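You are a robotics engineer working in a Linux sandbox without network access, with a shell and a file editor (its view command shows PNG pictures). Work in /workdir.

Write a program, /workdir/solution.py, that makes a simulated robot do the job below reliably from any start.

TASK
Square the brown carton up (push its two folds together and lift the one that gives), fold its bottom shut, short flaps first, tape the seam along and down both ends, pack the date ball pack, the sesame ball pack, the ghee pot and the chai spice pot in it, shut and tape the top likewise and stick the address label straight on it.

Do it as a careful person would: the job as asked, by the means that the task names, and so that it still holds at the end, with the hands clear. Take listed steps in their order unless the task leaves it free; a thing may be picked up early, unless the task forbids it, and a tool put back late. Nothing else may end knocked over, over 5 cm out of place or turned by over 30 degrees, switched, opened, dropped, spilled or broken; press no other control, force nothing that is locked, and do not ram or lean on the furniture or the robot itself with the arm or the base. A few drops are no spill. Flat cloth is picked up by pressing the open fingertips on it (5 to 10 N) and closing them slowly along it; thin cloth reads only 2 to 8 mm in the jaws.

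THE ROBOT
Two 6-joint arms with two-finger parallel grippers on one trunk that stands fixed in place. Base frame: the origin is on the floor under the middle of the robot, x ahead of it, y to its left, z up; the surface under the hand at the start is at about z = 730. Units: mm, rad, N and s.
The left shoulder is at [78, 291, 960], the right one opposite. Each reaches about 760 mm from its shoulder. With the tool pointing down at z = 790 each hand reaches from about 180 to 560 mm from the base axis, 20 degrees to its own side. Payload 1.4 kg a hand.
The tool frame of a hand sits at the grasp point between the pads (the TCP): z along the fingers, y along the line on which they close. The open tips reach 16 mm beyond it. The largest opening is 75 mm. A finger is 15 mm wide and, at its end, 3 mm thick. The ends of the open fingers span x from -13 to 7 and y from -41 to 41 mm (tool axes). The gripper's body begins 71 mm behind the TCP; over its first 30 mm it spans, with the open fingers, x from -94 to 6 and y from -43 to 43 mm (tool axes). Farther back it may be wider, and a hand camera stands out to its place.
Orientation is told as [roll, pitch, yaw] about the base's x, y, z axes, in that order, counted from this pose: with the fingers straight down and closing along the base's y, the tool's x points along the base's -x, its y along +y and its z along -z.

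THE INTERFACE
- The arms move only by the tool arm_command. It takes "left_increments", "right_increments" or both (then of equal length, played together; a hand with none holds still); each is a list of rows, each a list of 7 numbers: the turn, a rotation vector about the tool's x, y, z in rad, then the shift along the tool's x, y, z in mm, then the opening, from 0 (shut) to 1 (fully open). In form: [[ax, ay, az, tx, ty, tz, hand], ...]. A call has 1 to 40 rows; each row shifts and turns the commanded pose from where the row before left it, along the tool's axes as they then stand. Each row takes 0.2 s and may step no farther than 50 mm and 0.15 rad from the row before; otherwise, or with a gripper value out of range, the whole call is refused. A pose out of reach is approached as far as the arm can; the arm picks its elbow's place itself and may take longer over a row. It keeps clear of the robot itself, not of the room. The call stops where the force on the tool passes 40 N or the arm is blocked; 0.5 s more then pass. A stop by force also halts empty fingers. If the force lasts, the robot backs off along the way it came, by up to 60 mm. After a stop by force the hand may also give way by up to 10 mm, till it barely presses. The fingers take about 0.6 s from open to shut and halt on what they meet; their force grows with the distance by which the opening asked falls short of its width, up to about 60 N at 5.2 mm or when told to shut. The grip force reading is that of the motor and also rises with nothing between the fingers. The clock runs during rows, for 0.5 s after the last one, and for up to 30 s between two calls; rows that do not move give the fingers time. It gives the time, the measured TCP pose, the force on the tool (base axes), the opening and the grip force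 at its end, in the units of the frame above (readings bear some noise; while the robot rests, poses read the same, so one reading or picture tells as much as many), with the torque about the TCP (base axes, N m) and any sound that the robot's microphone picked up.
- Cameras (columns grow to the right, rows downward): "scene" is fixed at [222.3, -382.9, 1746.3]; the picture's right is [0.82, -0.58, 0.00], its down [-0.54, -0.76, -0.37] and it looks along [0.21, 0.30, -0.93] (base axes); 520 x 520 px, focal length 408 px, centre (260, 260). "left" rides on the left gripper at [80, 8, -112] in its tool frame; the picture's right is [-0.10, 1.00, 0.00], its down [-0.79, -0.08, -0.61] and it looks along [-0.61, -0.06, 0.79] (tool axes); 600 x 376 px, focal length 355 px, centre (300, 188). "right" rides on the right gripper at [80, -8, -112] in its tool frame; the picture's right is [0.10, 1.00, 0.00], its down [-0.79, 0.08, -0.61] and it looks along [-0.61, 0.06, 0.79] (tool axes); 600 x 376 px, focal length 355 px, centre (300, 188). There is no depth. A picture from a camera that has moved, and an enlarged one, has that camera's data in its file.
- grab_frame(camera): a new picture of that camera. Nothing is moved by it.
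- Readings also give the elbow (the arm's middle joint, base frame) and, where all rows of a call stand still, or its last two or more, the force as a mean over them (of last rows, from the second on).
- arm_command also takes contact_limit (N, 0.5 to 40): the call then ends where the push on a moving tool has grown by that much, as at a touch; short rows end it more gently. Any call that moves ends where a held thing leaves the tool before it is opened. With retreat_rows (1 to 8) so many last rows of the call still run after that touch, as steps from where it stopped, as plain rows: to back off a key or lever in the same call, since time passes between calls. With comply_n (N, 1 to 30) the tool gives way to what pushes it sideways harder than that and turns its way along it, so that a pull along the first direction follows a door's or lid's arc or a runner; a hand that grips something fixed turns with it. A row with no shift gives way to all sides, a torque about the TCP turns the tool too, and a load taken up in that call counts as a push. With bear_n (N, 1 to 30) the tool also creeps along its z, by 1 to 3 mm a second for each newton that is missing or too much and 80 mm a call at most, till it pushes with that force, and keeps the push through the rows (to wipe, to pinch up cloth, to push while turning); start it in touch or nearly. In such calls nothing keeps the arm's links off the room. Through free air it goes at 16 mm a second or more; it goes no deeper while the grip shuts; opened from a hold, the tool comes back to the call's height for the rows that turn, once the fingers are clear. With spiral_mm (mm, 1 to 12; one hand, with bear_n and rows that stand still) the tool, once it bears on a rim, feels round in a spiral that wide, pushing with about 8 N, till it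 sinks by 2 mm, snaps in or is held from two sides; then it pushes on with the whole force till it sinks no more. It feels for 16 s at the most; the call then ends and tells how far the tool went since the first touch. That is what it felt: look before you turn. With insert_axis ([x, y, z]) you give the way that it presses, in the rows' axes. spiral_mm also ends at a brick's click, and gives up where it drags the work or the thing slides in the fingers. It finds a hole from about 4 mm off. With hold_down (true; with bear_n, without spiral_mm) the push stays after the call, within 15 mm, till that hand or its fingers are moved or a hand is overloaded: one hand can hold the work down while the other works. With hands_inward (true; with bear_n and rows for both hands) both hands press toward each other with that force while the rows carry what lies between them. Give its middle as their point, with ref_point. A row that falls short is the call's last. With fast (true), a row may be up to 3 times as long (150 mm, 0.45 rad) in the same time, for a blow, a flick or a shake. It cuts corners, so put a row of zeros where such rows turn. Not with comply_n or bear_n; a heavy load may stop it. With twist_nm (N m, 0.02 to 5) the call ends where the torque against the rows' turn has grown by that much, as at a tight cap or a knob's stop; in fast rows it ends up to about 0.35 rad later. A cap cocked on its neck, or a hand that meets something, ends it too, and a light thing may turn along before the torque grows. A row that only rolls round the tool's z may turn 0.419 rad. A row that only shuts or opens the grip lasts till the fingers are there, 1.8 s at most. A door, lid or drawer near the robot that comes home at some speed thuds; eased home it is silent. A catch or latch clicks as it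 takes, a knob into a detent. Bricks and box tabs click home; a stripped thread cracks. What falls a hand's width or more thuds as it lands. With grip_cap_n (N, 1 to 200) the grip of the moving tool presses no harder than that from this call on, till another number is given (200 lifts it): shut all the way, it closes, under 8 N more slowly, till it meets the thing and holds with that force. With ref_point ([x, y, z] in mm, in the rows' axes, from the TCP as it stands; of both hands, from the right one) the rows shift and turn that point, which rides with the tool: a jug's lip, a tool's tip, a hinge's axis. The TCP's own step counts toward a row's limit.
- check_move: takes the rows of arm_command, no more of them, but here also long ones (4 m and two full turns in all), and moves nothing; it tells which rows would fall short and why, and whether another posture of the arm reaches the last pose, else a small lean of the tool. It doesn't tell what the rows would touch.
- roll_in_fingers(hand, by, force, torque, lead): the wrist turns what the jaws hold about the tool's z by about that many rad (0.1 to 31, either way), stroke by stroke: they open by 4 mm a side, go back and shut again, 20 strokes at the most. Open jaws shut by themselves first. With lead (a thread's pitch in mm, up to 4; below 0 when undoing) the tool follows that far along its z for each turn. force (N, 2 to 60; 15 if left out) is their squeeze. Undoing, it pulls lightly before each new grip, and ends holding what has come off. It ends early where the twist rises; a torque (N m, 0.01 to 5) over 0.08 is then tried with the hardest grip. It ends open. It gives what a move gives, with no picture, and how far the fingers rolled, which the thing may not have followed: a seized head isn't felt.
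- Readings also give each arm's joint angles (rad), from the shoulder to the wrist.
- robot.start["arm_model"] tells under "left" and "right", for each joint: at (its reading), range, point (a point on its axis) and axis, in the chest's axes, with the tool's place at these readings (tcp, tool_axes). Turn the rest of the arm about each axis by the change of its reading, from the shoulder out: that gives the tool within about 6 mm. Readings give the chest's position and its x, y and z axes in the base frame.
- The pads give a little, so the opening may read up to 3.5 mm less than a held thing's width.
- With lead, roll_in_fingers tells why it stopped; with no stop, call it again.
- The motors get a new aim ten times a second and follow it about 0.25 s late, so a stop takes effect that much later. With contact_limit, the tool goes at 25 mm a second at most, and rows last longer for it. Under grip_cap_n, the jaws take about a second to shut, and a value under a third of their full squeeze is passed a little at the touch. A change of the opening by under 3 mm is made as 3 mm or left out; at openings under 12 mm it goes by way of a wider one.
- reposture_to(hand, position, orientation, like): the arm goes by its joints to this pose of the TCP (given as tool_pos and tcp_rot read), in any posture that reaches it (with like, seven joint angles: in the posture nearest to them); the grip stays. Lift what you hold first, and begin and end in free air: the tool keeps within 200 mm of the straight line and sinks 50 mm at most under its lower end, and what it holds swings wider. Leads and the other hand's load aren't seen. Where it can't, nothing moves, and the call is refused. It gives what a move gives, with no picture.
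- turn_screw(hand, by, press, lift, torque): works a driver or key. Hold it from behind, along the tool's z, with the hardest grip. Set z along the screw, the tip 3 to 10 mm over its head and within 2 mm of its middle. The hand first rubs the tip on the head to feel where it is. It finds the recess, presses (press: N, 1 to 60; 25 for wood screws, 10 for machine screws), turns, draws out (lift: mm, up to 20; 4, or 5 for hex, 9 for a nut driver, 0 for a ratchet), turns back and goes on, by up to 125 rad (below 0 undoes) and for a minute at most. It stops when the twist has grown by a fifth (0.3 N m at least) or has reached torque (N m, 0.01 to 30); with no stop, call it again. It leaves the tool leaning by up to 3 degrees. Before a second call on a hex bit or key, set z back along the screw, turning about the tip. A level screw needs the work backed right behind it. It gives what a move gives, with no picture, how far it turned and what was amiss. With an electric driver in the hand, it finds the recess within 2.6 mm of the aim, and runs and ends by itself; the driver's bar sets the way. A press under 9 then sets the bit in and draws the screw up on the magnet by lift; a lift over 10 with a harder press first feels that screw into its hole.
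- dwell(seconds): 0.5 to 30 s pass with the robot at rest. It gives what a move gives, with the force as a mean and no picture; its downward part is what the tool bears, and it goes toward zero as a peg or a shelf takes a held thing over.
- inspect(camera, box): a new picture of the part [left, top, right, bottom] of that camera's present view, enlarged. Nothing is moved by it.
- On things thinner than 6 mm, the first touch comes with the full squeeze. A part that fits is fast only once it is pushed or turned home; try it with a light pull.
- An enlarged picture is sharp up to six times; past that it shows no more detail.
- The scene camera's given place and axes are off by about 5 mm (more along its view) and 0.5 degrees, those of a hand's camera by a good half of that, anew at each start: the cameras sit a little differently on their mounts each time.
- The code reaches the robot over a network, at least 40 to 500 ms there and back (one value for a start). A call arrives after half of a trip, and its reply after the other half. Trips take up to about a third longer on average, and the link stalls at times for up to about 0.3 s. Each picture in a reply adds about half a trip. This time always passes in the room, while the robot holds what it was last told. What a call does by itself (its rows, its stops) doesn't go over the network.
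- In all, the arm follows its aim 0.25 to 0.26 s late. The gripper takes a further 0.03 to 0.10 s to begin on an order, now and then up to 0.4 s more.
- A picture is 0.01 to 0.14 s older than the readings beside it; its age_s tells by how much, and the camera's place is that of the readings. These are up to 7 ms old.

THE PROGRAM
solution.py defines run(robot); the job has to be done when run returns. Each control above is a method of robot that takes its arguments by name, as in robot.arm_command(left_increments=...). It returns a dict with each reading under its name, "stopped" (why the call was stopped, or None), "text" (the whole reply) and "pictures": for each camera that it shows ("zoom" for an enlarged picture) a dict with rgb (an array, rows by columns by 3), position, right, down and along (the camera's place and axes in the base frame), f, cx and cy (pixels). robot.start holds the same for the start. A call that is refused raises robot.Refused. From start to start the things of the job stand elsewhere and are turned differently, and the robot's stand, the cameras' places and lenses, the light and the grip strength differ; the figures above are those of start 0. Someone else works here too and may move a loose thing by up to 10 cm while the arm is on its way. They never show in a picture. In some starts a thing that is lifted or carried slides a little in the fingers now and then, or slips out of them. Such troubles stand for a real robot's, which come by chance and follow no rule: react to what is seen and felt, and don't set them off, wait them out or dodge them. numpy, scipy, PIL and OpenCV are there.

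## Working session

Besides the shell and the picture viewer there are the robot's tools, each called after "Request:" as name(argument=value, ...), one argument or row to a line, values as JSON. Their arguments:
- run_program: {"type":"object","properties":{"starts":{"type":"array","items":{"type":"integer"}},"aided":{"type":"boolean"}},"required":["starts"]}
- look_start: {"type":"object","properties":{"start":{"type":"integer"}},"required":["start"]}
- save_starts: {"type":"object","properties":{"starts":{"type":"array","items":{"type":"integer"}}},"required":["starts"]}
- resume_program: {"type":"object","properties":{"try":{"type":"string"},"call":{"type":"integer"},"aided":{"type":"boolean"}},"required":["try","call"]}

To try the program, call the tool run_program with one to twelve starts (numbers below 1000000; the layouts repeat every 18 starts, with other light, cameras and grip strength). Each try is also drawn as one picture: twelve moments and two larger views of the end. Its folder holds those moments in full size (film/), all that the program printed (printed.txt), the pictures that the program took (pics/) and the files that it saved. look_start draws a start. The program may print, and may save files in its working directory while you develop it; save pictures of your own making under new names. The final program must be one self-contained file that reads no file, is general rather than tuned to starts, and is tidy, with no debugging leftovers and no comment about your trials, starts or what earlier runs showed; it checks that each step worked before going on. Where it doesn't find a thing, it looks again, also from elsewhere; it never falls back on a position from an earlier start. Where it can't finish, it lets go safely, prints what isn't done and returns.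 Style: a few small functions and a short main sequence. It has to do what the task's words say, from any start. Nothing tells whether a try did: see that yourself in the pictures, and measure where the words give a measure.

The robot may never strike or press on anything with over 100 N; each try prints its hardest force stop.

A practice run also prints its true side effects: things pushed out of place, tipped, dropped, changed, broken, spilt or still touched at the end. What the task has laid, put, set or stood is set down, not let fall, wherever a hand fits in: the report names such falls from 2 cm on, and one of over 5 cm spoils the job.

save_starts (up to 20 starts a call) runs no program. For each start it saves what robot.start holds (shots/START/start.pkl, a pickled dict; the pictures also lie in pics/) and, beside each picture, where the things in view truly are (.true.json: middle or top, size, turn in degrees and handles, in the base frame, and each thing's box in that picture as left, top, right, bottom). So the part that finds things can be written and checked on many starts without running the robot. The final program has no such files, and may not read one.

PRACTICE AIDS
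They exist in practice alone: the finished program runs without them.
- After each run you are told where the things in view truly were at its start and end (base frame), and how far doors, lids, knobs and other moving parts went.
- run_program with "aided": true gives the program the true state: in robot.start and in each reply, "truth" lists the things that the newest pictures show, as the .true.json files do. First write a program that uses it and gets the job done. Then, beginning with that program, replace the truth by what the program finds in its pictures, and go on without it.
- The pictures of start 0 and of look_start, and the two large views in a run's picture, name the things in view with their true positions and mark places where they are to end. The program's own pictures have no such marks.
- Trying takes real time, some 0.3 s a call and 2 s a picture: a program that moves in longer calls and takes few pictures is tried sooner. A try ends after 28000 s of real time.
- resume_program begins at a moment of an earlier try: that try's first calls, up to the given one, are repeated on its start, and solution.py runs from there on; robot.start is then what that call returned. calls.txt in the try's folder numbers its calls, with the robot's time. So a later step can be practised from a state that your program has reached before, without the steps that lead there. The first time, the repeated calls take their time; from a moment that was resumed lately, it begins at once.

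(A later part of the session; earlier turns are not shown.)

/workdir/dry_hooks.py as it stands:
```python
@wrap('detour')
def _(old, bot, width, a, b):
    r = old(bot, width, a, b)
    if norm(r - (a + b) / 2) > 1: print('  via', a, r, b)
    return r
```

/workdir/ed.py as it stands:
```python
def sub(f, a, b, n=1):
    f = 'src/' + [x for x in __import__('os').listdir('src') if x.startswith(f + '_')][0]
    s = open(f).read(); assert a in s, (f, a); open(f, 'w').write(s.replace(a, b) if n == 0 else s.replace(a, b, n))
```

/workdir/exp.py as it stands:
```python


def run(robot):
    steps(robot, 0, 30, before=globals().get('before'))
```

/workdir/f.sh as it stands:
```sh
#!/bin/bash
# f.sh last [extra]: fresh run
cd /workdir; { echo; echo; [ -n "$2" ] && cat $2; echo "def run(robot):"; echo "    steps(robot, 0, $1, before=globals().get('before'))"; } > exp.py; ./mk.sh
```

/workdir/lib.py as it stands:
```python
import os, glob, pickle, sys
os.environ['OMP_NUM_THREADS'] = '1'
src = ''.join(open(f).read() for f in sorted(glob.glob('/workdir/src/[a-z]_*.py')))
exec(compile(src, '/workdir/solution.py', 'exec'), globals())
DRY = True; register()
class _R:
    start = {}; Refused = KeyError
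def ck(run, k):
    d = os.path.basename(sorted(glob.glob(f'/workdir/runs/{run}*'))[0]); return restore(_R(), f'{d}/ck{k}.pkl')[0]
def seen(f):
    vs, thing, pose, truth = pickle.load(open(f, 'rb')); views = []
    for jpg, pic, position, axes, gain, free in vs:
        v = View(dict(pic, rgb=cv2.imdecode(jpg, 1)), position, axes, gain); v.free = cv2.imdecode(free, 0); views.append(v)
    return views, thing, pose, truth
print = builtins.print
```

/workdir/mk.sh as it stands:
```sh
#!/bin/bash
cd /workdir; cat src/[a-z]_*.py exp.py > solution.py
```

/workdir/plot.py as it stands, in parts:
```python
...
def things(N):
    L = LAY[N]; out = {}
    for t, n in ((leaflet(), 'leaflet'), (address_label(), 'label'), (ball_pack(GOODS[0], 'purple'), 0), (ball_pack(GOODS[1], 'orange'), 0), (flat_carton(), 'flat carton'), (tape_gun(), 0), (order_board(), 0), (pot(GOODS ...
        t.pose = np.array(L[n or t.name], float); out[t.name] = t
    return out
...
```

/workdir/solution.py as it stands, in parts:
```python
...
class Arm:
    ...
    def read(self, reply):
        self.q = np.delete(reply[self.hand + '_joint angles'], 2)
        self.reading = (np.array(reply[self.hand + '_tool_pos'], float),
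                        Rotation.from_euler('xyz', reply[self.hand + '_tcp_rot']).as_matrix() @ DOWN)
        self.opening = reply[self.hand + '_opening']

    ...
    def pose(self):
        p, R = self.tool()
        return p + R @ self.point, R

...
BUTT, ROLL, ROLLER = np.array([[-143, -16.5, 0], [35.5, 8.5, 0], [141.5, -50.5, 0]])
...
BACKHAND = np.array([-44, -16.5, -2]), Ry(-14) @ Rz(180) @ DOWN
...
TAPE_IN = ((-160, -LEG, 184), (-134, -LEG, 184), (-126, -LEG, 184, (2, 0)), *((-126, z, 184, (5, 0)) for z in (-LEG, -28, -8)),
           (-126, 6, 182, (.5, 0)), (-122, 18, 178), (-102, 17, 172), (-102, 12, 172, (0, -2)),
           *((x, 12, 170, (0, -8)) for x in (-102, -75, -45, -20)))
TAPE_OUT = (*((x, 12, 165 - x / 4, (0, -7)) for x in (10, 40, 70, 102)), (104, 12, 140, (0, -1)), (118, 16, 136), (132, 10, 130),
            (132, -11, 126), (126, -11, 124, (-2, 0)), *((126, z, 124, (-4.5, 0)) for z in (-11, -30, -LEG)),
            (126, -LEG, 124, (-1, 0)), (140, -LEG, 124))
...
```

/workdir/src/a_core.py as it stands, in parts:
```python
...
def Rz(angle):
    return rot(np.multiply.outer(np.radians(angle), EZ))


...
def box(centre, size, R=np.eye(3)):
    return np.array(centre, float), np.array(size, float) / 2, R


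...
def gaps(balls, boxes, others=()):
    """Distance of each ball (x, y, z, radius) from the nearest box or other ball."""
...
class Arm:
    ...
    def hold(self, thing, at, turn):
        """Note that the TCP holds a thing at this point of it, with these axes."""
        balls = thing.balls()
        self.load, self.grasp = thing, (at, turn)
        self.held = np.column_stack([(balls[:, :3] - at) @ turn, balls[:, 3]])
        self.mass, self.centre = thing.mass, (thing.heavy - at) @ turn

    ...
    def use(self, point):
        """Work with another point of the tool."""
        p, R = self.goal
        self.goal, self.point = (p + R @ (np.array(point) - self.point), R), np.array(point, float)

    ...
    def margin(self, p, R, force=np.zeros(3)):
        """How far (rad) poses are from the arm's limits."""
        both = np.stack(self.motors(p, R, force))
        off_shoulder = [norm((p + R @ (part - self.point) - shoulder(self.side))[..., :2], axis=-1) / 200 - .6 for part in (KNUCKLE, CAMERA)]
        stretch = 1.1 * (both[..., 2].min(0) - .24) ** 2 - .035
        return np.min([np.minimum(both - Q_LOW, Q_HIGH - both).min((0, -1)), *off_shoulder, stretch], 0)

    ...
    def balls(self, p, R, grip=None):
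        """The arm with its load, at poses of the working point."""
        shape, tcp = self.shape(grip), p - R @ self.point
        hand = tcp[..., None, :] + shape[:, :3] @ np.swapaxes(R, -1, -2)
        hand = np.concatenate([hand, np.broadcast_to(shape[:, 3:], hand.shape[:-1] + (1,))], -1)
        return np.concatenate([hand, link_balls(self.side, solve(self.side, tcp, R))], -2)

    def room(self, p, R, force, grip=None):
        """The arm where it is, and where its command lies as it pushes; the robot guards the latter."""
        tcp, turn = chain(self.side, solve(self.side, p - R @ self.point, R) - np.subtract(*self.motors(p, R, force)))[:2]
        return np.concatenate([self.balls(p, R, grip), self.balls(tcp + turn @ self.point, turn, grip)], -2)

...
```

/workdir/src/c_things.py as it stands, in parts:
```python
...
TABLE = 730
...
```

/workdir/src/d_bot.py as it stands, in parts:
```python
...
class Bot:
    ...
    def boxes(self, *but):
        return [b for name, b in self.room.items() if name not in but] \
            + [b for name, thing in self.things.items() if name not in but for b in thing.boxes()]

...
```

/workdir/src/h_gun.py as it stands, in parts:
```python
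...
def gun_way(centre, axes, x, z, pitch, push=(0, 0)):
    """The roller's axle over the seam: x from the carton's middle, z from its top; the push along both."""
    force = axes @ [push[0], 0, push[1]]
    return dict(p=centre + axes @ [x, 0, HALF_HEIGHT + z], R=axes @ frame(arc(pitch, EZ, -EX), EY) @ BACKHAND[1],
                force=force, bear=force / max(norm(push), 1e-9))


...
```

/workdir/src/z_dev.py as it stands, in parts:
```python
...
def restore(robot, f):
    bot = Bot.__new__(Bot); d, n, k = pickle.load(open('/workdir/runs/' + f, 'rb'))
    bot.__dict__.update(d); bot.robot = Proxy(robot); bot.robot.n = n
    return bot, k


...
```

```bash
cd /workdir; while pgrep -f dry.py >/dev/null && [ $((++i)) -lt 56 ]; do sleep 10; done; cat v/dryA.txt v/dryB.txt | grep -v "label turn\|via\|^END 22" | sed 's/ t[0-9]* cpu [0-9]*//; s/ real.*//' | cut -c1-140
```

```text
=== layout 16
#14 draw the packs clear of the flaps @378 m 0.17 s -6l[ 389 -244  758] g 19 <<<
station [ 480. -230.  128.] [ 340. -160.  124.]
=== layout 3
#2 square the carton up @19 m 0.03r[ 235 -205  945] s -33r[ 263 -466  727] g 24 <<<
#6 crease the left short flap @95 m 0.17 s -15l[ 299 -210  787] g 22 <<<
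#12 pack the date ball pack @322 m 0.17 s -8l[ 359 -206  786] g 21 <<<
#14 draw the packs clear of the flaps @382 m 0.17 s -6l[ 409 -227  758] g 19 <<<
station [ 440. -210.  124.] [ 350. -150.  126.]
=== layout 5
#0 survey @0 m 0.17 s 999 g -11l[265 462 930] <<<
#6 crease the left short flap @76 m 0.17 s -8l[325 -65 787] g 25 <<<
#12 pack the date ball pack @300 m -0.00l[681 190 859] s -8l[ 484 -183  824] g 25 <<<
#13 pack the sesame ball pack @323 m 0.02l[606 218 859] s -6l[ 523 -145  867] g 23 <<<
#14 draw the packs clear of the flaps @347 m 0.17 s -9l[ 507 -169  758] g 22 <<<
station [ 460. -120.  134.] [ 460. -120.  134.]
=== layout 7
#6 crease the left short flap @87 m 0.17 s -8l[325 -65 787] g 28 <<<
#12 pack the date ball pack @311 m 0.13 s -8l[ 484 -183  824] g 26 <<<
#14 draw the packs clear of the flaps @358 m 0.17 s -9l[ 507 -169  758] g 22 <<<
station [ 460. -120.  134.] [ 460. -120.  134.]
=== layout 9
#12 pack the date ball pack @317 m 0.13 s -8l[ 484 -183  824] g 39 <<<
#14 draw the packs clear of the flaps @364 m 0.17 s -9l[ 507 -169  758] g 22 <<<
station [ 460. -120.  134.] [ 460. -120.  134.]
=== layout 11
#6 crease the left short flap @87 m 0.17 s -7l[ 315 -105  787] g 32 <<<
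#12 pack the date ball pack @314 m 0.17 s -8l[ 346 -157  786] g 12 <<<
#14 draw the packs clear of the flaps @374 m 0.17 s -6l[ 395 -180  758] g 35 <<<
station [ 460. -150.  132.] [ 340. -100.  128.]
=== layout 13
#6 crease the left short flap @91 m 0.17 s -8l[325 -85 787] g 28 <<<
#12 pack the date ball pack @317 m 0.13 s -8l[ 484 -183  824] g 26 <<<
#14 draw the packs clear of the flaps @364 m 0.17 s -9l[ 507 -169  758] g 22 <<<
station [ 460. -120.  134.] [ 460. -120.  134.]
=== layout 15
#0 survey @0 m 0.10 s 999 g 2l[262 460 958] <<<
#6 crease the left short flap @91 m 0.17 s -9l[315 -65 787] g 19 <<<
#11 turn the carton over @293 m -0.01r[ 588 -160  901] s -1r[ 588 -160  901] g 24 <<<
#12 pack the date ball pack @323 m 0.13 s -8l[ 484 -183  824] g 34 <<<
#14 draw the packs clear of the flaps @370 m 0.17 s -9l[ 507 -169  758] g 22 <<<
station [ 460. -120.  134.] [ 460. -120.  134.]
=== layout 0
#6 crease the left short flap @74 m 0.17 s -8l[325 -65 787] g 29 <<<
#12 pack the date ball pack @298 m 0.10 s -8l[ 484 -183  824] g 37 <<<
#14 draw the packs clear of the flaps @345 m 0.17 s -9l[ 507 -169  758] g 22 <<<
station [ 460. -120.  134.] [ 460. -120.  134.]
=== layout 17
#14 draw the packs clear of the flaps @361 m 0.17 s -6l[ 396 -179  758] g 36 <<<
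#17 fold the top shut @423 m 0.11 s -6l[247  18 784] g 23 <<<
station [ 460. -210.  130.] [ 340. -100.  128.]
=== layout 1
#14 draw the packs clear of the flaps @362 m 0.10 s -6l[ 439 -252  758] g 20 <<<
station [ 380. -170.  126.] [ 380. -170.  126.]
=== layout 2
#6 crease the left short flap @74 m 0.17 s -13l[295 -65 787] g 29 <<<
#14 draw the packs clear of the flaps @359 m 0.17 s -6l[ 395 -180  758] g 35 <<<
station [ 460. -150.  132.] [ 340. -100.  128.]
=== layout 4
#0 survey @0 m 0.12 s 999 g -12l[266 459 961] <<<
#6 crease the left short flap @91 m 0.17 s -8l[325 -75 787] g 13 <<<
#12 pack the date ball pack @319 m 0.13 s -8l[ 484 -183  824] g 21 <<<
#14 draw the packs clear of the flaps @366 m 0.17 s -9l[ 507 -169  758] g 22 <<<
station [ 460. -120.  134.] [ 460. -120.  134.]
=== layout 6
#0 survey @0 m 0.17 s 999 g 1l[279 436 933] <<<
#14 draw the packs clear of the flaps @378 m 0.17 s -6l[ 401 -215  758] g 36 <<<
#18 tape the top @523 m 0.17 s -11l[ 448 -144  838] g 15 <<< rips 20 snaps 20
station [ 430. -250.  120.] [ 340. -140.  126.]
=== layout 8
#6 crease the left short flap @70 m 0.17 s -8l[325 -65 787] g 29 <<<
#11 turn the carton over @272 m -0.01r[ 588 -160  901] s -1r[ 588 -160  901] g 24 <<<
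#12 pack the date ball pack @302 m 0.13 s -8l[ 484 -183  824] g 26 <<<
#14 draw the packs clear of the flaps @349 m 0.17 s -9l[ 507 -169  758] g 22 <<<
station [ 460. -120.  134.] [ 460. -120.  134.]
=== layout 10
#0 survey @0 m 0.17 s 999 g -9l[246 480 971] <<<
#6 crease the left short flap @74 m 0.17 s -8l[325 -65 787] g 25 <<<
#11 turn the carton over @276 m -0.01r[ 588 -160  901] s -1r[ 588 -160  901] g 24 <<<
#12 pack the date ball pack @306 m 0.08 s -8l[ 484 -183  824] g 29 <<<
#14 draw the packs clear of the flaps @353 m 0.17 s -9l[ 507 -169  758] g 22 <<<
station [ 460. -120.  134.] [ 460. -120.  134.]
=== layout 12
#0 survey @0 m 0.17 s 999 g -1l[269 464 929] <<<
#6 crease the left short flap @76 m 0.17 s -8l[325 -65 787] g 25 <<<
#12 pack the date ball pack @300 m 0.13 s -8l[ 484 -183  824] g 23 <<<
#14 draw the packs clear of the flaps @347 m 0.17 s -9l[ 507 -169  758] g 22 <<<
station [ 460. -120.  134.] [ 460. -120.  134.]
=== layout 14
#6 crease the left short flap @91 m 0.17 s -8l[325 -65 787] g 18 <<<
#11 turn the carton over @293 m -0.01r[ 588 -160  901] s -1r[ 588 -160  901] g 24 <<<
#12 pack the date ball pack @323 m 0.13 s -8l[ 484 -183  824] g 24 <<<
#14 draw the packs clear of the flaps @370 m 0.17 s -9l[ 507 -169  758] g 22 <<<
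station [ 460. -120.  134.] [ 460. -120.  134.]
```

```bash
cd /workdir; cat > t.py <<'E'
from lib import *
import lib
bot = restore(lib._R(), '../../tmp/dry/8/ck4.pkl')[0]; right = bot.right
right.hold(bot.things['tape gun'], *BACKHAND); right.use((ROLLER - BACKHAND[0]) @ BACKHAND[1])
for spot in ((450, -100, 136), (460, -120, 134), (440, -110, 136), (440, -120, 134)):
    print(spot)
    for stop, z in itertools.product((TAPE_IN[0], TAPE_IN[3], TAPE_IN[10], TAPE_OUT[3], TAPE_OUT[11]), (52, 126)):
        w = gun_way(np.array([*spot[:2], TABLE + z]), Rz(spot[2]), *stop); b = right.balls(w['p'], w['R'])
        near = {n: (round(float(gaps(b, bx).min())), int(gaps(b, bx).argmin()) - len(b)) for n, bx in [(n, [v]) for n, v in bot.room.items() if n != 'table'] + [(n, t.boxes()) for n, t in bot.things.items() if n not in ('carton', 'tape gun')] if gaps(b, bx).min() < 30}
        m = right.margin(w['p'], w['R'], w['force'])
        if near or m < .15: print('  ', stop[:2], z, f'm {m:.2f}', near)
E
python3 t.py; grep -h "^#11" runs/10[12]*/log.txt | cut -c1-110;  grep -h "^#2 " runs/101_start219/log.txt runs/099*/log.txt | grep "<<<"
```

```text
(450, -100, 136)
   (-160, -48) 52 m 0.44 {'leaflet': (18, -20)}
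   (126, -48) 52 m 0.41 {'stand': (4, -65)}
(460, -120, 134)
   (-160, -48) 52 m 0.42 {'leaflet': (15, -20)}
   (126, -48) 52 m 0.39 {'stand': (12, -68)}
(440, -110, 136)
   (-160, -48) 52 m 0.41 {'leaflet': (27, -20)}
   (126, -48) 52 m 0.36 {'stand': (-6, -65)}
(440, -120, 134)
   (126, -48) 52 m 0.37 {'stand': (-4, -65)}
#11 turn the carton over @531 t1166 cpu 24 m 0.14 s 7 g 23 
#11 turn the carton over @531 t1144 cpu 24 m 0.17 s 7 g 19 
#11 turn the carton over @625 t1519 cpu 23 m 0.05r[ 527 -295  894] s -3r[ 527 -295  894] g 22 
#11 turn the carton over @493 t1105 cpu 24 m 0.12 s 7 g 24 
#11 turn the carton over @556 t1139 cpu 25 m 0.09 s 10 g 21 
#11 turn the carton over @729 t1674 cpu 76 m 0.03r[ 566 -343  804] s -10r[ 584 -300  815] g 22 <<<
#11 turn the carton over @497 t1080 cpu 23 m 0.13 s 6 g 27 
#11 turn the carton over @516 t1085 cpu 23 m 0.17 s 9 g 30 
#11 turn the carton over @482 t1044 cpu 23 m 0.17 s 2 g 23 
#11 turn the carton over @538 t1162 cpu 23 m 0.17 s 10 g 27 
#11 turn the carton over @527 t1314 cpu 42 m 0.02r[ 569 -203  815] s 7 g 21 <<<
#11 turn the carton over @533 t1102 cpu 23 m 0.17 s 8 g 21 
#11 turn the carton over @542 t1174 cpu 23 m 0.10 s -4r[ 518 -199  813] g 25 
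#11 turn the carton over @542 t1315 cpu 37 m 0.02r[ 618 -312  815] s -17r[ 596 -295  894] g 25 <<<
#11 turn the carton over @531 t1214 cpu 23 m -0.06r[ 544 -285  894] s -18r[ 572 -244  894] g 28 <<<
#2 square the carton up @133 t426 cpu 25 m 0.03r[ 235 -205  945] s -28r[ 253 -467  748] g 22 <<<
#2 square the carton up @108 t313 cpu 23 m 0.03r[ 532 -212  938] s 17 g 36 <<<
#2 square the carton up @80 t465 cpu 70 m 0.01r[ 504 -472  830] s 8 g 24 <<<
```

```bash
cd /workdir; cat > t2.py <<'E'
from lib import *
import lib
bot = restore(lib._R(), '../../tmp/dry/8/ck4.pkl')[0]; right = bot.right
right.hold(bot.things['tape gun'], *BACKHAND); right.use((ROLLER - BACKHAND[0]) @ BACKHAND[1])
w = gun_way(np.array([450, -100, TABLE + 52]), Rz(136), *TAPE_OUT[11]); b = right.balls(w['p'], w['R']); print(len(b), len(right.held))
for k in np.argsort(b[:, 0] - b[:, 3])[:8]: print(k, b[k])
E
python3 t2.py
```

```text
131 50
121 [  67.2 -253.3 1020.1   44. ]
122 [  73.  -215.5 1104.2   44. ]
123 [  79.7 -172.4 1200.4   44. ]
124 [  84.4 -141.8 1145.5   44. ]
125 [  89.1 -111.1 1090.6   44. ]
126 [  93.9  -80.4 1035.7   44. ]
127 [ 98.6 -49.8 980.8  44. ]
128 [104.1 -13.9 973.5  44. ]
```

```bash
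cd /workdir; cat >> t2.py <<'E'
g = gaps(b, [bot.room['stand']])
for k in np.argsort(g)[:8]: print(k, b[k], g[k])
E
python3 t2.py | tail -8
```

```text
66 [201.7 -48.9 888.4  22. ] 3.7407989501953125
63 [179.3  52.2 911.7  17. ] 4.964204788208008
70 [187.  -32.7 903.2   9. ] 8.156303405761719
42 [197.4  67.8 900.6  11. ] 12.852161407470703
69 [180.  -20.2 912.4   9. ] 13.764579772949219
43 [189.5  81.9 911.1  11. ] 13.99183464050293
60 [169.4  69.8 924.7  17. ] 17.73699951171875
44 [181.6  96.1 921.5  11. ] 20.990386962890625
```

```bash
cd /workdir; cat > t.py <<'E'
from ed import sub
sub('d', "'stand': box((0, 0, 790), (352, 920, 200)),\n", "'stand': box((0, 0, 790), (320, 920, 200)),\n                     'guard': box((0, 0, 760), (352, 920, 200)),\n")
sub('d', "self.room['stand'][1][0] = min(self.room['stand'][1][0] + 3, 195)", "self.room['guard'][1][0] = min(self.room['guard'][1][0] + 3, 195)")
E
python3 t.py; grep -n "'stand'\|'wall'" src/[a-k]_*.py | cut -c1-160; (V=-1 python3 dry.py 0-18 16 8 6 > v/dryA.txt 2>&1 &); V=-1 python3 dry.py 0-18 17 3 2 > v/dryB.txt 2>&1; sleep 20; cat v/dryA.txt v/dryB.txt | grep -v "label turn\|via\|^END " | sed 's/ t[0-9]* cpu [0-9]*//; s/ real.*//' | cut -c1-140
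```

```text
src/d_bot.py:11:        self.room = {'table': box((500, 0, TABLE - 100), (900, 2000, 200)), 'stand': box((0, 0, 790), (320, 920, 200)),
src/d_bot.py:13:                     'wall': box((500, max(440, self.left.goal[0][1] + 60) + 100, 1000), (1500, 200, 1000))}
=== layout 16
#14 draw the packs clear of the flaps @378 m 0.17 s -6l[ 389 -244  758] g 19 <<<
station [ 480. -230.  128.] [ 340. -160.  124.]
=== layout 8
#9 fold the bottom shut @130 m 0.12 s -7r[ 515 -161  854] g 18 <<<
#14 draw the packs clear of the flaps @341 m 0.16 s -6l[ 523 -170  758] g 21 <<<
station [ 450. -100.  136.] [ 450. -100.  136.]
=== layout 6
#0 survey @0 m 0.17 s 999 g 1l[279 436 933] <<<
#14 draw the packs clear of the flaps @378 m 0.17 s -6l[ 401 -215  758] g 36 <<<
station [ 420. -220.  122.] [ 340. -140.  126.]
=== layout 17
#14 draw the packs clear of the flaps @361 m 0.17 s -6l[ 399 -177  758] g 41 <<<
station [ 440. -210.  128.] [ 340. -100.  128.]
=== layout 3
#2 square the carton up @19 m 0.03r[ 235 -205  945] s -30r[ 263 -466  727] g 24 <<<
#6 crease the left short flap @95 m 0.17 s -12l[ 287 -211  787] g 23 <<<
#12 pack the date ball pack @322 m 0.14 s -6l[360  39 772] g 13 <<<
#14 draw the packs clear of the flaps @382 m 0.17 s -6l[ 403 -231  758] g 18 <<<
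station [ 430. -190.  128.] [ 350. -150.  126.]
=== layout 2
#6 crease the left short flap @74 m 0.16 s -8l[295 -65 787] g 29 <<<
#12 pack the date ball pack @299 m 0.11 s -8l[ 474 -203  824] g 17 <<<
#13 pack the sesame ball pack @322 m 0.17 s -8l[ 513 -163  884] g 25 <<<
#14 draw the packs clear of the flaps @346 m 0.17 s -12l[ 497 -189  758] g 22 <<<
station [ 450. -140.  134.] [ 450. -140.  134.]
```

```bash
cd /workdir; ./f.sh 30; python3 -c "import ast;ast.parse(open('solution.py').read())"; cat > rep.sh <<'E'
#!/bin/bash
# rep.sh RUN: flags, stops and tape counts of a batch
cd /workdir; for d in runs/$1_*; do echo "== $d $(grep -c '^#' $d/log.txt) $(grep -o 'rips.*' $d/log.txt | tr '\n' ' ') $(grep 'label turn' $d/log.txt | tail -1)"; grep -h '!!\|<<<' $d/log.txt | grep -v "^#14 .* s -[6-9]l\|^#0" | sed 's/hand out of reach, approached as far as the arm can//; s/ t[0-9]* cpu [0-9]*//; s/the commanded pose.*//' | cut -c1-130 | head -${2:-6}; done
E
chmod +x rep.sh
```

```text
(no output)
```

Request:
run_program(
  starts=[250,251,255,253,257,254,245,258,260],
  aided=true,
)

```text
start 250: the program ran to its end; ended at 2802 s after 1345 calls; force stops 0; side effects: none; picture: runs/103_start250/film.png
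truly, at the start (base frame, mm): brown carton middle [393.0, -279.0, 732.0], turned -104.0 degrees; date ball pack middle [405.0, 150.0, 761.0], turned 22.0 degrees; brown carton inside top [350.0, -268.0, 808.0], turned -104.0 degrees; sesame ball pack middle [437.0, 71.0, 761.0], turned 22.0 degrees; ghee pot middle [432.0, -34.0, 763.0], turned 22.0 degrees; chai spice pot middle [515.0, 1.0, 761.0], turned 22.0 degrees; address label middle [634.0, -97.0, 805.0], turned -101.0 degrees; brown carton left bottom flap middle [319.0, -224.0, 738.0], turned to 0.0 degrees (shut 90.0, open 0.0); brown carton front bottom flap middle [307.0, -257.0, 732.0], turned to 0.0 degrees (shut 90.0, open 0.0); brown carton left wall middle [401.0, -245.0, 738.0], turned to 2.0 degrees (shut 90.0, open 0.0); brown carton left top flap middle [484.0, -265.0, 738.0], turned to 0.0 degrees (shut 90.0, open 0.0); order board middle [443.0, 57.0, 736.0], turned 22.0 degrees; brown carton front top flap middle [479.0, -300.0, 732.0], turned to 0.0 degrees (shut 90.0, open 0.0); brown carton back bottom flap middle [270.0, -403.0, 741.0], turned to 0.0 degrees (shut 90.0, open 0.0); brown carton back wall middle [357.0, -424.0, 741.0], turned to 178.0 degrees (shut 90.0, open 0.0); brown carton back top flap middle [443.0, -446.0, 741.0], turned to 0.0 degrees (shut 90.0, open 0.0)
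truly, at the end (base frame, mm): brown carton middle [542.0, -183.0, 782.0], turned -52.0 degrees; address label middle [499.0, -204.0, 835.0], turned -143.0 degrees; order board middle [443.0, 58.0, 736.0], turned 22.0 degrees
truly, parts that move: brown carton left bottom flap turns from 90 (shut) to 0 (open) degrees: 0 at the start, 0 to 117.6 on the way, 89.7 at the end; brown carton front bottom flap turns from 90 (shut) to 0 (open) degrees: 0 at the start, -2 to 91 on the way, 90 at the end; brown carton left wall turns from 90 (shut) to 0 (open) degrees: 2 at the start, 2 to 135 on the way, 89.4 at the end; brown carton left top flap turns from 90 (shut) to 0 (open) degrees: 0 at the start, 0 to 98.1 on the way, 89.8 at the end; brown carton front top flap turns from 90 (shut) to 0 (open) degrees: 0 at the start, -1.7 to 90.3 on the way, 90.1 at the end; brown carton back bottom flap turns from 90 (shut) to 0 (open) degrees: 0 at the start, -1.3 to 90.3 on the way, 90 at the end; brown carton back wall turns from 90 (shut) to 0 (open) degrees: 178 at the start, 45 to 178 on the way, 90.6 at the end; brown carton back top flap turns from 90 (shut) to 0 (open) degrees: 0 at the start, -2.5 to 90.9 on the way, 89.7 at the end
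  FAILED #9 @440 a hand is held up ['fold_shut:1528', 'fold_far_flap:1512', 'follow:800']
  FAILED #10 @523 a hand is held up ['tape_seam:1692', 'follow:800']
  FAILED #18 @1090 a hand is held up ['tape_seam:1692', 'follow:800']
END 22 @ 1345

start 251: the program ran to its end; ended at 2591 s after 1313 calls; force stops 0; side effects: none; picture: runs/103_start251/film.png
truly, at the start (base frame, mm): brown carton middle [480.0, -203.0, 732.0], turned -85.0 degrees; date ball pack middle [356.0, 173.0, 761.0], turned 39.0 degrees; brown carton inside top [436.0, -207.0, 808.0], turned -85.0 degrees; sesame ball pack middle [410.0, 107.0, 761.0], turned 39.0 degrees; ghee pot middle [434.0, 5.0, 763.0], turned 39.0 degrees; chai spice pot middle [504.0, 62.0, 761.0], turned 39.0 degrees; address label middle [663.0, -50.0, 805.0], turned -102.0 degrees; brown carton left bottom flap middle [393.0, -175.0, 738.0], turned to 0.0 degrees (shut 90.0, open 0.0); brown carton front bottom flap middle [392.0, -210.0, 732.0], turned to 0.0 degrees (shut 90.0, open 0.0); brown carton left wall middle [477.0, -168.0, 738.0], turned to 2.0 degrees (shut 90.0, open 0.0); brown carton back bottom flap middle [404.0, -360.0, 741.0], turned to 0.0 degrees (shut 90.0, open 0.0); brown carton left top flap middle [562.0, -161.0, 738.0], turned to 0.0 degrees (shut 90.0, open 0.0); brown carton front top flap middle [569.0, -196.0, 732.0], turned to 0.0 degrees (shut 90.0, open 0.0); order board middle [419.0, 96.0, 736.0], turned 39.0 degrees; brown carton back wall middle [493.0, -353.0, 741.0], turned to 178.0 degrees (shut 90.0, open 0.0); brown carton right bottom flap middle [411.0, -394.0, 734.0], turned to -0.0 degrees (shut 90.0, open 0.0)
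truly, at the end (base frame, mm): brown carton middle [492.0, -159.0, 782.0], turned -48.0 degrees; address label middle [457.0, -188.0, 836.0], turned -138.0 degrees; order board middle [419.0, 96.0, 736.0], turned 39.0 degrees
truly, parts that move: brown carton left bottom flap turns from 90 (shut) to 0 (open) degrees: 0 at the start, 0 to 106.5 on the way, 89.7 at the end; brown carton front bottom flap turns from 90 (shut) to 0 (open) degrees: 0 at the start, -3.2 to 90.7 on the way, 90 at the end; brown carton left wall turns from 90 (shut) to 0 (open) degrees: 2 at the start, 2 to 135 on the way, 87.4 at the end; brown carton back bottom flap turns from 90 (shut) to 0 (open) degrees: 0 at the start, -2 to 90.3 on the way, 90 at the end; brown carton left top flap turns from 90 (shut) to 0 (open) degrees: 0 at the start, 0 to 98 on the way, 89.7 at the end; brown carton front top flap turns from 90 (shut) to 0 (open) degrees: 0 at the start, -0.4 to 90.3 on the way, 90 at the end; brown carton back wall turns from 90 (shut) to 0 (open) degrees: 178 at the start, 45 to 178 on the way, 92.6 at the end; brown carton right bottom flap turns from 90 (shut) to 0 (open) degrees: -0 at the start, -0 to 163.8 on the way, 89.7 at the end
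  FAILED #18 @1023 a hand is held up ['tape_seam:1698', 'follow:800']
END 22 @ 1313

start 255: the program ran to its end; ended at 2491 s after 1268 calls; force stops 0; side effects: none; picture: runs/103_start255/film.png
truly, at the start (base frame, mm): brown carton middle [362.0, -220.0, 732.0], turned -112.0 degrees; date ball pack middle [320.0, 30.0, 761.0], turned -167.0 degrees; brown carton inside top [321.0, -204.0, 808.0], turned -112.0 degrees; sesame ball pack middle [301.0, 113.0, 761.0], turned -167.0 degrees; ghee pot middle [323.0, 216.0, 763.0], turned -167.0 degrees; chai spice pot middle [236.0, 196.0, 761.0], turned -167.0 degrees; address label middle [545.0, -45.0, 805.0], turned -102.0 degrees; order board middle [297.0, 128.0, 736.0], turned -167.0 degrees; brown carton left bottom flap middle [297.0, -156.0, 738.0], turned to 0.0 degrees (shut 90.0, open 0.0); brown carton front bottom flap middle [280.0, -187.0, 732.0], turned to 0.0 degrees (shut 90.0, open 0.0); brown carton left wall middle [375.0, -188.0, 738.0], turned to 2.0 degrees (shut 90.0, open 0.0); brown carton left top flap middle [454.0, -219.0, 738.0], turned to 0.0 degrees (shut 90.0, open 0.0); brown carton front top flap middle [445.0, -253.0, 732.0], turned to 0.0 degrees (shut 90.0, open 0.0); brown carton back bottom flap middle [224.0, -326.0, 741.0], turned to 0.0 degrees (shut 90.0, open 0.0); brown carton back wall middle [307.0, -359.0, 741.0], turned to 178.0 degrees (shut 90.0, open 0.0); label feeder middle [571.0, -50.0, 767.0], turned -102.0 degrees
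truly, at the end (base frame, mm): brown carton middle [492.0, -144.0, 782.0], turned -53.0 degrees; address label middle [451.0, -170.0, 835.0], turned -142.0 degrees; order board middle [297.0, 128.0, 736.0], turned -167.0 degrees
truly, parts that move: brown carton left bottom flap turns from 90 (shut) to 0 (open) degrees: 0 at the start, 0 to 107.4 on the way, 89.7 at the end; brown carton front bottom flap turns from 90 (shut) to 0 (open) degrees: 0 at the start, -5.9 to 90.7 on the way, 90 at the end; brown carton left wall turns from 90 (shut) to 0 (open) degrees: 2 at the start, 2 to 135 on the way, 87.4 at the end; brown carton left top flap turns from 90 (shut) to 0 (open) degrees: 0 at the start, 0 to 98 on the way, 89.8 at the end; brown carton front top flap turns from 90 (shut) to 0 (open) degrees: 0 at the start, -2.5 to 90.3 on the way, 90.1 at the end; brown carton back bottom flap turns from 90 (shut) to 0 (open) degrees: 0 at the start, -5.5 to 90.3 on the way, 90 at the end; brown carton back wall turns from 90 (shut) to 0 (open) degrees: 178 at the start, 45 to 178 on the way, 92.6 at the end; brown carton right bottom flap turns from 90 (shut) to 0 (open) degrees: -0 at the start, -0 to 164.9 on the way, 89.7 at the end
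  FAILED #0 @96 the chai spice pot is not to be seen ['survey:1098', 'locate:931']
END 22 @ 1268

start 253: the program ran to its end; ended at 2369 s after 1193 calls; force stops 0; side effects: none; picture: runs/103_start253/film.png
truly, at the start (base frame, mm): brown carton middle [327.0, -235.0, 732.0], turned -92.0 degrees; date ball pack middle [380.0, 35.0, 761.0], turned -148.0 degrees; brown carton inside top [282.0, -233.0, 808.0], turned -92.0 degrees; sesame ball pack middle [335.0, 106.0, 761.0], turned -148.0 degrees; ghee pot middle [322.0, 211.0, 763.0], turned -148.0 degrees; chai spice pot middle [246.0, 163.0, 761.0], turned -148.0 degrees; address label middle [587.0, -53.0, 805.0], turned -93.0 degrees; order board middle [327.0, 119.0, 736.0], turned -148.0 degrees; brown carton left wall middle [328.0, -199.0, 738.0], turned to 2.0 degrees (shut 90.0, open 0.0); brown carton left top flap middle [413.0, -202.0, 738.0], turned to 0.0 degrees (shut 90.0, open 0.0); brown carton left bottom flap middle [243.0, -196.0, 738.0], turned to 0.0 degrees (shut 90.0, open 0.0); brown carton front top flap middle [416.0, -238.0, 732.0], turned to 0.0 degrees (shut 90.0, open 0.0); brown carton front bottom flap middle [238.0, -231.0, 732.0], turned to 0.0 degrees (shut 90.0, open 0.0); brown carton back wall middle [322.0, -384.0, 741.0], turned to 178.0 degrees (shut 90.0, open 0.0); brown carton back top flap middle [410.0, -388.0, 741.0], turned to 0.0 degrees (shut 90.0, open 0.0); brown carton back bottom flap middle [233.0, -381.0, 741.0], turned to 0.0 degrees (shut 90.0, open 0.0)
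truly, at the end (base frame, mm): brown carton middle [472.0, -200.0, 782.0], turned -58.0 degrees; address label middle [433.0, -222.0, 835.0], turned -151.0 degrees; order board middle [327.0, 119.0, 736.0], turned -148.0 degrees; red tape gun middle [324.0, -612.0, 759.0], turned 11.0 degrees
truly, parts that move: brown carton left wall turns from 90 (shut) to 0 (open) degrees: 2 at the start, 2 to 135 on the way, 89.6 at the end; brown carton left top flap turns from 90 (shut) to 0 (open) degrees: 0 at the start, 0 to 97.9 on the way, 89.7 at the end; brown carton left bottom flap turns from 90 (shut) to 0 (open) degrees: 0 at the start, 0 to 109.7 on the way, 89.7 at the end; brown carton front top flap turns from 90 (shut) to 0 (open) degrees: 0 at the start, -4.1 to 90.3 on the way, 90 at the end; brown carton front bottom flap turns from 90 (shut) to 0 (open) degrees: 0 at the start, -1.7 to 91.1 on the way, 90 at the end; brown carton back wall turns from 90 (shut) to 0 (open) degrees: 178 at the start, 45 to 178 on the way, 90.4 at the end; brown carton back top flap turns from 90 (shut) to 0 (open) degrees: 0 at the start, -3.8 to 90.7 on the way, 89.8 at the end; brown carton back bottom flap turns from 90 (shut) to 0 (open) degrees: 0 at the start, -1 to 90.3 on the way, 90 at the end
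END 22 @ 1193

start 257: the program ran to its end; ended at 1504 s after 873 calls; force stops 0; side effects: post carton back bottom is still touched; post gun is still touched; picture: runs/103_start257/film.png
truly, at the start (base frame, mm): brown carton middle [472.0, -167.0, 732.0], turned -95.0 degrees; date ball pack middle [667.0, 157.0, 761.0], turned -115.0 degrees; brown carton inside top [427.0, -162.0, 808.0], turned -95.0 degrees; sesame ball pack middle [590.0, 194.0, 761.0], turned -115.0 degrees; ghee pot middle [523.0, 275.0, 763.0], turned -115.0 degrees; chai spice pot middle [485.0, 193.0, 761.0], turned -115.0 degrees; address label middle [744.0, -23.0, 805.0], turned -88.0 degrees; brown carton left bottom flap middle [390.0, -124.0, 738.0], turned to 0.0 degrees (shut 90.0, open 0.0); brown carton front bottom flap middle [383.0, -158.0, 732.0], turned to 0.0 degrees (shut 90.0, open 0.0); brown carton left wall middle [475.0, -132.0, 738.0], turned to 2.0 degrees (shut 90.0, open 0.0); brown carton back bottom flap middle [369.0, -307.0, 741.0], turned to 0.0 degrees (shut 90.0, open 0.0); brown carton back wall middle [458.0, -316.0, 741.0], turned to 178.0 degrees (shut 90.0, open 0.0); brown carton right bottom flap middle [370.0, -343.0, 734.0], turned to -0.0 degrees (shut 90.0, open 0.0); brown carton left top flap middle [559.0, -140.0, 738.0], turned to 0.0 degrees (shut 90.0, open 0.0); brown carton front top flap middle [560.0, -175.0, 732.0], turned to 0.0 degrees (shut 90.0, open 0.0); brown carton right wall middle [454.0, -351.0, 734.0], turned to 2.0 degrees (shut 90.0, open 0.0)
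truly, at the end (base frame, mm): brown carton middle [404.0, -162.0, 856.0], turned -42.0 degrees; date ball pack middle [667.0, 157.0, 761.0], turned -115.0 degrees; brown carton inside top [455.0, -105.0, 901.0], turned -42.0 degrees; sesame ball pack middle [590.0, 194.0, 761.0], turned -115.0 degrees; ghee pot middle [523.0, 275.0, 763.0], turned -115.0 degrees; chai spice pot middle [485.0, 193.0, 761.0], turned -115.0 degrees; address label middle [744.0, -23.0, 805.0], turned -88.0 degrees; red tape gun middle [303.0, 45.0, 1029.0], turned -41.0 degrees; brown carton left bottom flap middle [402.0, -59.0, 903.0], turned to 89.9 degrees (shut 90.0, open 0.0); brown carton left wall middle [375.0, -32.0, 856.0], turned to 87.5 degrees (shut 90.0, open 0.0); brown carton back bottom flap middle [486.0, -81.0, 907.0], turned to 90.0 degrees (shut 90.0, open 0.0); brown carton back wall middle [512.0, -53.0, 856.0], turned to 92.6 degrees (shut 90.0, open 0.0); brown carton front bottom flap middle [429.0, -134.0, 907.0], turned to 90.2 degrees (shut 90.0, open 0.0); brown carton left top flap middle [375.0, -32.0, 771.0], turned to -0.0 degrees (shut 90.0, open 0.0); brown carton right bottom flap middle [513.0, -156.0, 900.0], turned to 95.5 degrees (shut 90.0, open 0.0); brown carton right wall middle [540.0, -183.0, 856.0], turned to 87.4 degrees (shut 90.0, open 0.0)
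truly, parts that move: brown carton left bottom flap turns from 90 (shut) to 0 (open) degrees: 0 at the start, 0 to 107 on the way, 89.9 at the end; brown carton front bottom flap turns from 90 (shut) to 0 (open) degrees: 0 at the start, -2 to 90.6 on the way, 90.2 at the end; brown carton left wall turns from 90 (shut) to 0 (open) degrees: 2 at the start, 2 to 135 on the way, 87.5 at the end; brown carton back bottom flap turns from 90 (shut) to 0 (open) degrees: 0 at the start, -1.6 to 90.3 on the way, 90 at the end; brown carton back wall turns from 90 (shut) to 0 (open) degrees: 178 at the start, 45 to 178 on the way, 92.6 at the end; brown carton right bottom flap turns from 90 (shut) to 0 (open) degrees: -0 at the start, -0 to 164.1 on the way, 95.5 at the end; brown carton left top flap turns from 90 (shut) to 0 (open) degrees: 0 at the start, 0 to 0 on the way, -0 at the end; brown carton front top flap turns from 90 (shut) to 0 (open) degrees: 0 at the start, -1.9 to 2.3 on the way, 0.9 at the end
  FAILED #10 @457 a hand is held up ['tape_seam:1689', 'follow:800']
  FAILED #10 @583 a hand is held up ['tape_seam:1698', 'follow:800']
  FAILED #10 @727 a hand is held up ['tape_seam:1698', 'follow:800']
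  FAILED #10 @872 a hand is held up ['tape_seam:1698', 'follow:800']

start 254: the program ran to its end; ended at 2047 s after 1108 calls; force stops 0; side effects: none; picture: runs/103_start254/film.png
truly, at the start (base frame, mm): brown carton middle [380.0, -145.0, 732.0], turned -90.0 degrees; date ball pack middle [314.0, 105.0, 761.0], turned 176.0 degrees; brown carton inside top [335.0, -145.0, 808.0], turned -90.0 degrees; sesame ball pack middle [319.0, 190.0, 761.0], turned 176.0 degrees; ghee pot middle [370.0, 282.0, 763.0], turned 176.0 degrees; chai spice pot middle [280.0, 288.0, 761.0], turned 176.0 degrees; address label middle [594.0, -20.0, 805.0], turned -90.0 degrees; brown carton left bottom flap middle [295.0, -110.0, 738.0], turned to 0.0 degrees (shut 90.0, open 0.0); brown carton left wall middle [380.0, -110.0, 738.0], turned to 2.0 degrees (shut 90.0, open 0.0); brown carton front bottom flap middle [291.0, -145.0, 732.0], turned to 0.0 degrees (shut 90.0, open 0.0); brown carton left top flap middle [465.0, -110.0, 738.0], turned to 0.0 degrees (shut 90.0, open 0.0); order board middle [320.0, 205.0, 736.0], turned 176.0 degrees; brown carton front top flap middle [469.0, -145.0, 732.0], turned to 0.0 degrees (shut 90.0, open 0.0); brown carton back bottom flap middle [291.0, -295.0, 741.0], turned to 0.0 degrees (shut 90.0, open 0.0); brown carton back wall middle [380.0, -295.0, 741.0], turned to 178.0 degrees (shut 90.0, open 0.0); brown carton back top flap middle [469.0, -295.0, 741.0], turned to 0.0 degrees (shut 90.0, open 0.0)
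truly, at the end (base frame, mm): brown carton middle [500.0, -76.0, 782.0], turned -46.0 degrees; address label middle [465.0, -105.0, 835.0], turned -135.0 degrees; order board middle [320.0, 205.0, 736.0], turned 176.0 degrees; brown carton left wall middle [369.0, -52.0, 782.0], turned to 87.4 degrees (shut 90.0, open 0.0); brown carton left top flap middle [397.0, -78.0, 829.0], turned to 89.8 degrees (shut 90.0, open 0.0)
truly, parts that move: brown carton left bottom flap turns from 90 (shut) to 0 (open) degrees: 0 at the start, 0 to 105.9 on the way, 89.7 at the end; brown carton left wall turns from 90 (shut) to 0 (open) degrees: 2 at the start, 2 to 135 on the way, 87.4 at the end; brown carton front bottom flap turns from 90 (shut) to 0 (open) degrees: 0 at the start, -3.2 to 90.7 on the way, 90 at the end; brown carton left top flap turns from 90 (shut) to 0 (open) degrees: 0 at the start, 0 to 97.9 on the way, 89.8 at the end; brown carton front top flap turns from 90 (shut) to 0 (open) degrees: 0 at the start, -0.5 to 90.3 on the way, 90.1 at the end; brown carton back bottom flap turns from 90 (shut) to 0 (open) degrees: 0 at the start, -2.8 to 90.3 on the way, 90 at the end; brown carton back wall turns from 90 (shut) to 0 (open) degrees: 178 at the start, 45 to 178 on the way, 92.6 at the end; brown carton back top flap turns from 90 (shut) to 0 (open) degrees: 0 at the start, -2 to 90.4 on the way, 89.8 at the end
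END 22 @ 1108

start 245: the program ran to its end; ended at 2187 s after 1169 calls; force stops 0; side effects: none; picture: runs/103_start245/film.png
truly, at the start (base frame, mm): brown carton middle [407.0, -136.0, 732.0], turned -106.0 degrees; date ball pack middle [250.0, 169.0, 761.0], turned 71.0 degrees; brown carton inside top [364.0, -124.0, 808.0], turned -106.0 degrees; sesame ball pack middle [331.0, 141.0, 761.0], turned 71.0 degrees; ghee pot middle [406.0, 67.0, 763.0], turned 71.0 degrees; chai spice pot middle [435.0, 152.0, 761.0], turned 71.0 degrees; address label middle [587.0, -12.0, 805.0], turned -69.0 degrees; brown carton left bottom flap middle [335.0, -80.0, 738.0], turned to 0.0 degrees (shut 90.0, open 0.0); order board middle [345.0, 136.0, 736.0], turned 71.0 degrees; brown carton front bottom flap middle [322.0, -112.0, 732.0], turned to 0.0 degrees (shut 90.0, open 0.0); brown carton left wall middle [417.0, -103.0, 738.0], turned to 2.0 degrees (shut 90.0, open 0.0); brown carton back bottom flap middle [281.0, -257.0, 741.0], turned to 0.0 degrees (shut 90.0, open 0.0); brown carton back wall middle [366.0, -281.0, 741.0], turned to 178.0 degrees (shut 90.0, open 0.0); brown carton left top flap middle [498.0, -126.0, 738.0], turned to 0.0 degrees (shut 90.0, open 0.0); brown carton front top flap middle [493.0, -161.0, 732.0], turned to 0.0 degrees (shut 90.0, open 0.0); brown carton back top flap middle [452.0, -305.0, 741.0], turned to 0.0 degrees (shut 90.0, open 0.0)
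truly, at the end (base frame, mm): brown carton middle [495.0, -76.0, 782.0], turned -47.0 degrees; address label middle [464.0, -103.0, 835.0], turned -135.0 degrees; order board middle [345.0, 136.0, 736.0], turned 71.0 degrees; brown carton left wall middle [365.0, -50.0, 782.0], turned to 87.4 degrees (shut 90.0, open 0.0); brown carton left top flap middle [392.0, -76.0, 829.0], turned to 89.8 degrees (shut 90.0, open 0.0)
truly, parts that move: brown carton left bottom flap turns from 90 (shut) to 0 (open) degrees: 0 at the start, 0 to 107.6 on the way, 89.7 at the end; brown carton front bottom flap turns from 90 (shut) to 0 (open) degrees: 0 at the start, -2.2 to 90.6 on the way, 90 at the end; brown carton left wall turns from 90 (shut) to 0 (open) degrees: 2 at the start, 2 to 135 on the way, 87.4 at the end; brown carton back bottom flap turns from 90 (shut) to 0 (open) degrees: 0 at the start, -1.6 to 90.3 on the way, 90 at the end; brown carton back wall turns from 90 (shut) to 0 (open) degrees: 178 at the start, 45 to 178 on the way, 92.6 at the end; brown carton left top flap turns from 90 (shut) to 0 (open) degrees: 0 at the start, 0 to 100.9 on the way, 89.8 at the end; brown carton front top flap turns from 90 (shut) to 0 (open) degrees: 0 at the start, -1.6 to 90.3 on the way, 90.1 at the end; brown carton back top flap turns from 90 (shut) to 0 (open) degrees: 0 at the start, -1.5 to 90.5 on the way, 89.8 at the end
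  FAILED #11 @614 it does not stand that way up ['turn_over:1345', 'stand:1337']
END 22 @ 1169

start 258: the program ran to its end; ended at 2192 s after 1183 calls; force stops 0; side effects: none; picture: runs/103_start258/film.png
truly, at the start (base frame, mm): brown carton middle [350.0, -172.0, 732.0], turned -81.0 degrees; date ball pack middle [455.0, 229.0, 761.0], turned -12.0 degrees; brown carton inside top [306.0, -179.0, 808.0], turned -81.0 degrees; sesame ball pack middle [437.0, 146.0, 761.0], turned -12.0 degrees; ghee pot middle [373.0, 62.0, 763.0], turned -12.0 degrees; chai spice pot middle [462.0, 43.0, 761.0], turned -12.0 degrees; address label middle [635.0, -10.0, 805.0], turned -70.0 degrees; brown carton left wall middle [344.0, -137.0, 738.0], turned to 2.0 degrees (shut 90.0, open 0.0); brown carton left bottom flap middle [261.0, -151.0, 738.0], turned to 0.0 degrees (shut 90.0, open 0.0); brown carton front bottom flap middle [262.0, -187.0, 732.0], turned to 0.0 degrees (shut 90.0, open 0.0); brown carton left top flap middle [428.0, -123.0, 738.0], turned to 0.0 degrees (shut 90.0, open 0.0); brown carton front top flap middle [438.0, -157.0, 732.0], turned to 0.0 degrees (shut 90.0, open 0.0); brown carton back wall middle [375.0, -320.0, 741.0], turned to 178.0 degrees (shut 90.0, open 0.0); brown carton back bottom flap middle [287.0, -334.0, 741.0], turned to 0.0 degrees (shut 90.0, open 0.0); brown carton back top flap middle [462.0, -305.0, 741.0], turned to 0.0 degrees (shut 90.0, open 0.0); order board middle [434.0, 131.0, 736.0], turned -12.0 degrees
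truly, at the end (base frame, mm): brown carton middle [485.0, -152.0, 782.0], turned -55.0 degrees; address label middle [444.0, -175.0, 835.0], turned -146.0 degrees; order board middle [434.0, 131.0, 736.0], turned -12.0 degrees
truly, parts that move: brown carton left wall turns from 90 (shut) to 0 (open) degrees: 2 at the start, 2 to 135 on the way, 90.1 at the end; brown carton left bottom flap turns from 90 (shut) to 0 (open) degrees: 0 at the start, 0 to 103.5 on the way, 89.7 at the end; brown carton front bottom flap turns from 90 (shut) to 0 (open) degrees: 0 at the start, -2.6 to 90.7 on the way, 90 at the end; brown carton left top flap turns from 90 (shut) to 0 (open) degrees: 0 at the start, 0 to 103.7 on the way, 89.8 at the end; brown carton front top flap turns from 90 (shut) to 0 (open) degrees: 0 at the start, -0.2 to 90.3 on the way, 90.1 at the end; brown carton back wall turns from 90 (shut) to 0 (open) degrees: 178 at the start, 45 to 178 on the way, 89.9 at the end; brown carton back bottom flap turns from 90 (shut) to 0 (open) degrees: 0 at the start, -1.5 to 90.3 on the way, 90 at the end; brown carton back top flap turns from 90 (shut) to 0 (open) degrees: 0 at the start, -2.2 to 90.3 on the way, 89.8 at the end
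  FAILED #14 @681 a hand is held up ['pull_packs:1802', 'follow:800']
END 22 @ 1183

start 260: the program ran to its end; ended at 2675 s after 1321 calls; force stops 0; side effects: none; picture: runs/103_start260/film.png
truly, at the start (base frame, mm): brown carton middle [397.0, -88.0, 732.0], turned -104.0 degrees; date ball pack middle [422.0, 142.0, 761.0], turned -153.0 degrees; brown carton inside top [354.0, -77.0, 808.0], turned -104.0 degrees; sesame ball pack middle [383.0, 217.0, 761.0], turned -153.0 degrees; ghee pot middle [380.0, 322.0, 763.0], turned -153.0 degrees; chai spice pot middle [300.0, 281.0, 761.0], turned -153.0 degrees; address label middle [612.0, 22.0, 805.0], turned -66.0 degrees; brown carton left bottom flap middle [323.0, -33.0, 738.0], turned to 0.0 degrees (shut 90.0, open 0.0); brown carton front bottom flap middle [311.0, -66.0, 732.0], turned to 0.0 degrees (shut 90.0, open 0.0); brown carton left wall middle [405.0, -54.0, 738.0], turned to 2.0 degrees (shut 90.0, open 0.0); brown carton back bottom flap middle [274.0, -211.0, 741.0], turned to 0.0 degrees (shut 90.0, open 0.0); brown carton back wall middle [360.0, -233.0, 741.0], turned to 178.0 degrees (shut 90.0, open 0.0); brown carton left top flap middle [488.0, -75.0, 738.0], turned to 0.0 degrees (shut 90.0, open 0.0); order board middle [376.0, 231.0, 736.0], turned -153.0 degrees; brown carton front top flap middle [483.0, -110.0, 732.0], turned to 0.0 degrees (shut 90.0, open 0.0); brown carton back top flap middle [446.0, -255.0, 741.0], turned to 0.0 degrees (shut 90.0, open 0.0)
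truly, at the end (base frame, mm): brown carton middle [499.0, -34.0, 782.0], turned -41.0 degrees; address label middle [466.0, -64.0, 835.0], turned -131.0 degrees; order board middle [376.0, 231.0, 736.0], turned -153.0 degrees; brown carton left wall middle [366.0, -19.0, 782.0], turned to 87.8 degrees (shut 90.0, open 0.0); brown carton left top flap middle [396.0, -44.0, 829.0], turned to 89.8 degrees (shut 90.0, open 0.0); brown carton front top flap middle [474.0, -63.0, 833.0], turned to 90.1 degrees (shut 90.0, open 0.0)
truly, parts that move: brown carton left bottom flap turns from 90 (shut) to 0 (open) degrees: 0 at the start, 0 to 105.6 on the way, 89.7 at the end; brown carton front bottom flap turns from 90 (shut) to 0 (open) degrees: 0 at the start, -3 to 90.9 on the way, 90 at the end; brown carton left wall turns from 90 (shut) to 0 (open) degrees: 2 at the start, 2 to 135 on the way, 87.8 at the end; brown carton back bottom flap turns from 90 (shut) to 0 (open) degrees: 0 at the start, -2.2 to 90.3 on the way, 90 at the end; brown carton back wall turns from 90 (shut) to 0 (open) degrees: 178 at the start, 45 to 178 on the way, 92.2 at the end; brown carton left top flap turns from 90 (shut) to 0 (open) degrees: 0 at the start, 0 to 97.8 on the way, 89.8 at the end; brown carton front top flap turns from 90 (shut) to 0 (open) degrees: 0 at the start, -0.1 to 90.3 on the way, 90.1 at the end; brown carton back top flap turns from 90 (shut) to 0 (open) degrees: 0 at the start, -1.2 to 90.4 on the way, 89.8 at the end
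  FAILED #9 @446 a long flap has not folded ['fold_shut:1530']
  FAILED #11 @771 it does not stand that way up ['turn_over:1345', 'stand:1337']
END 22 @ 1321
```

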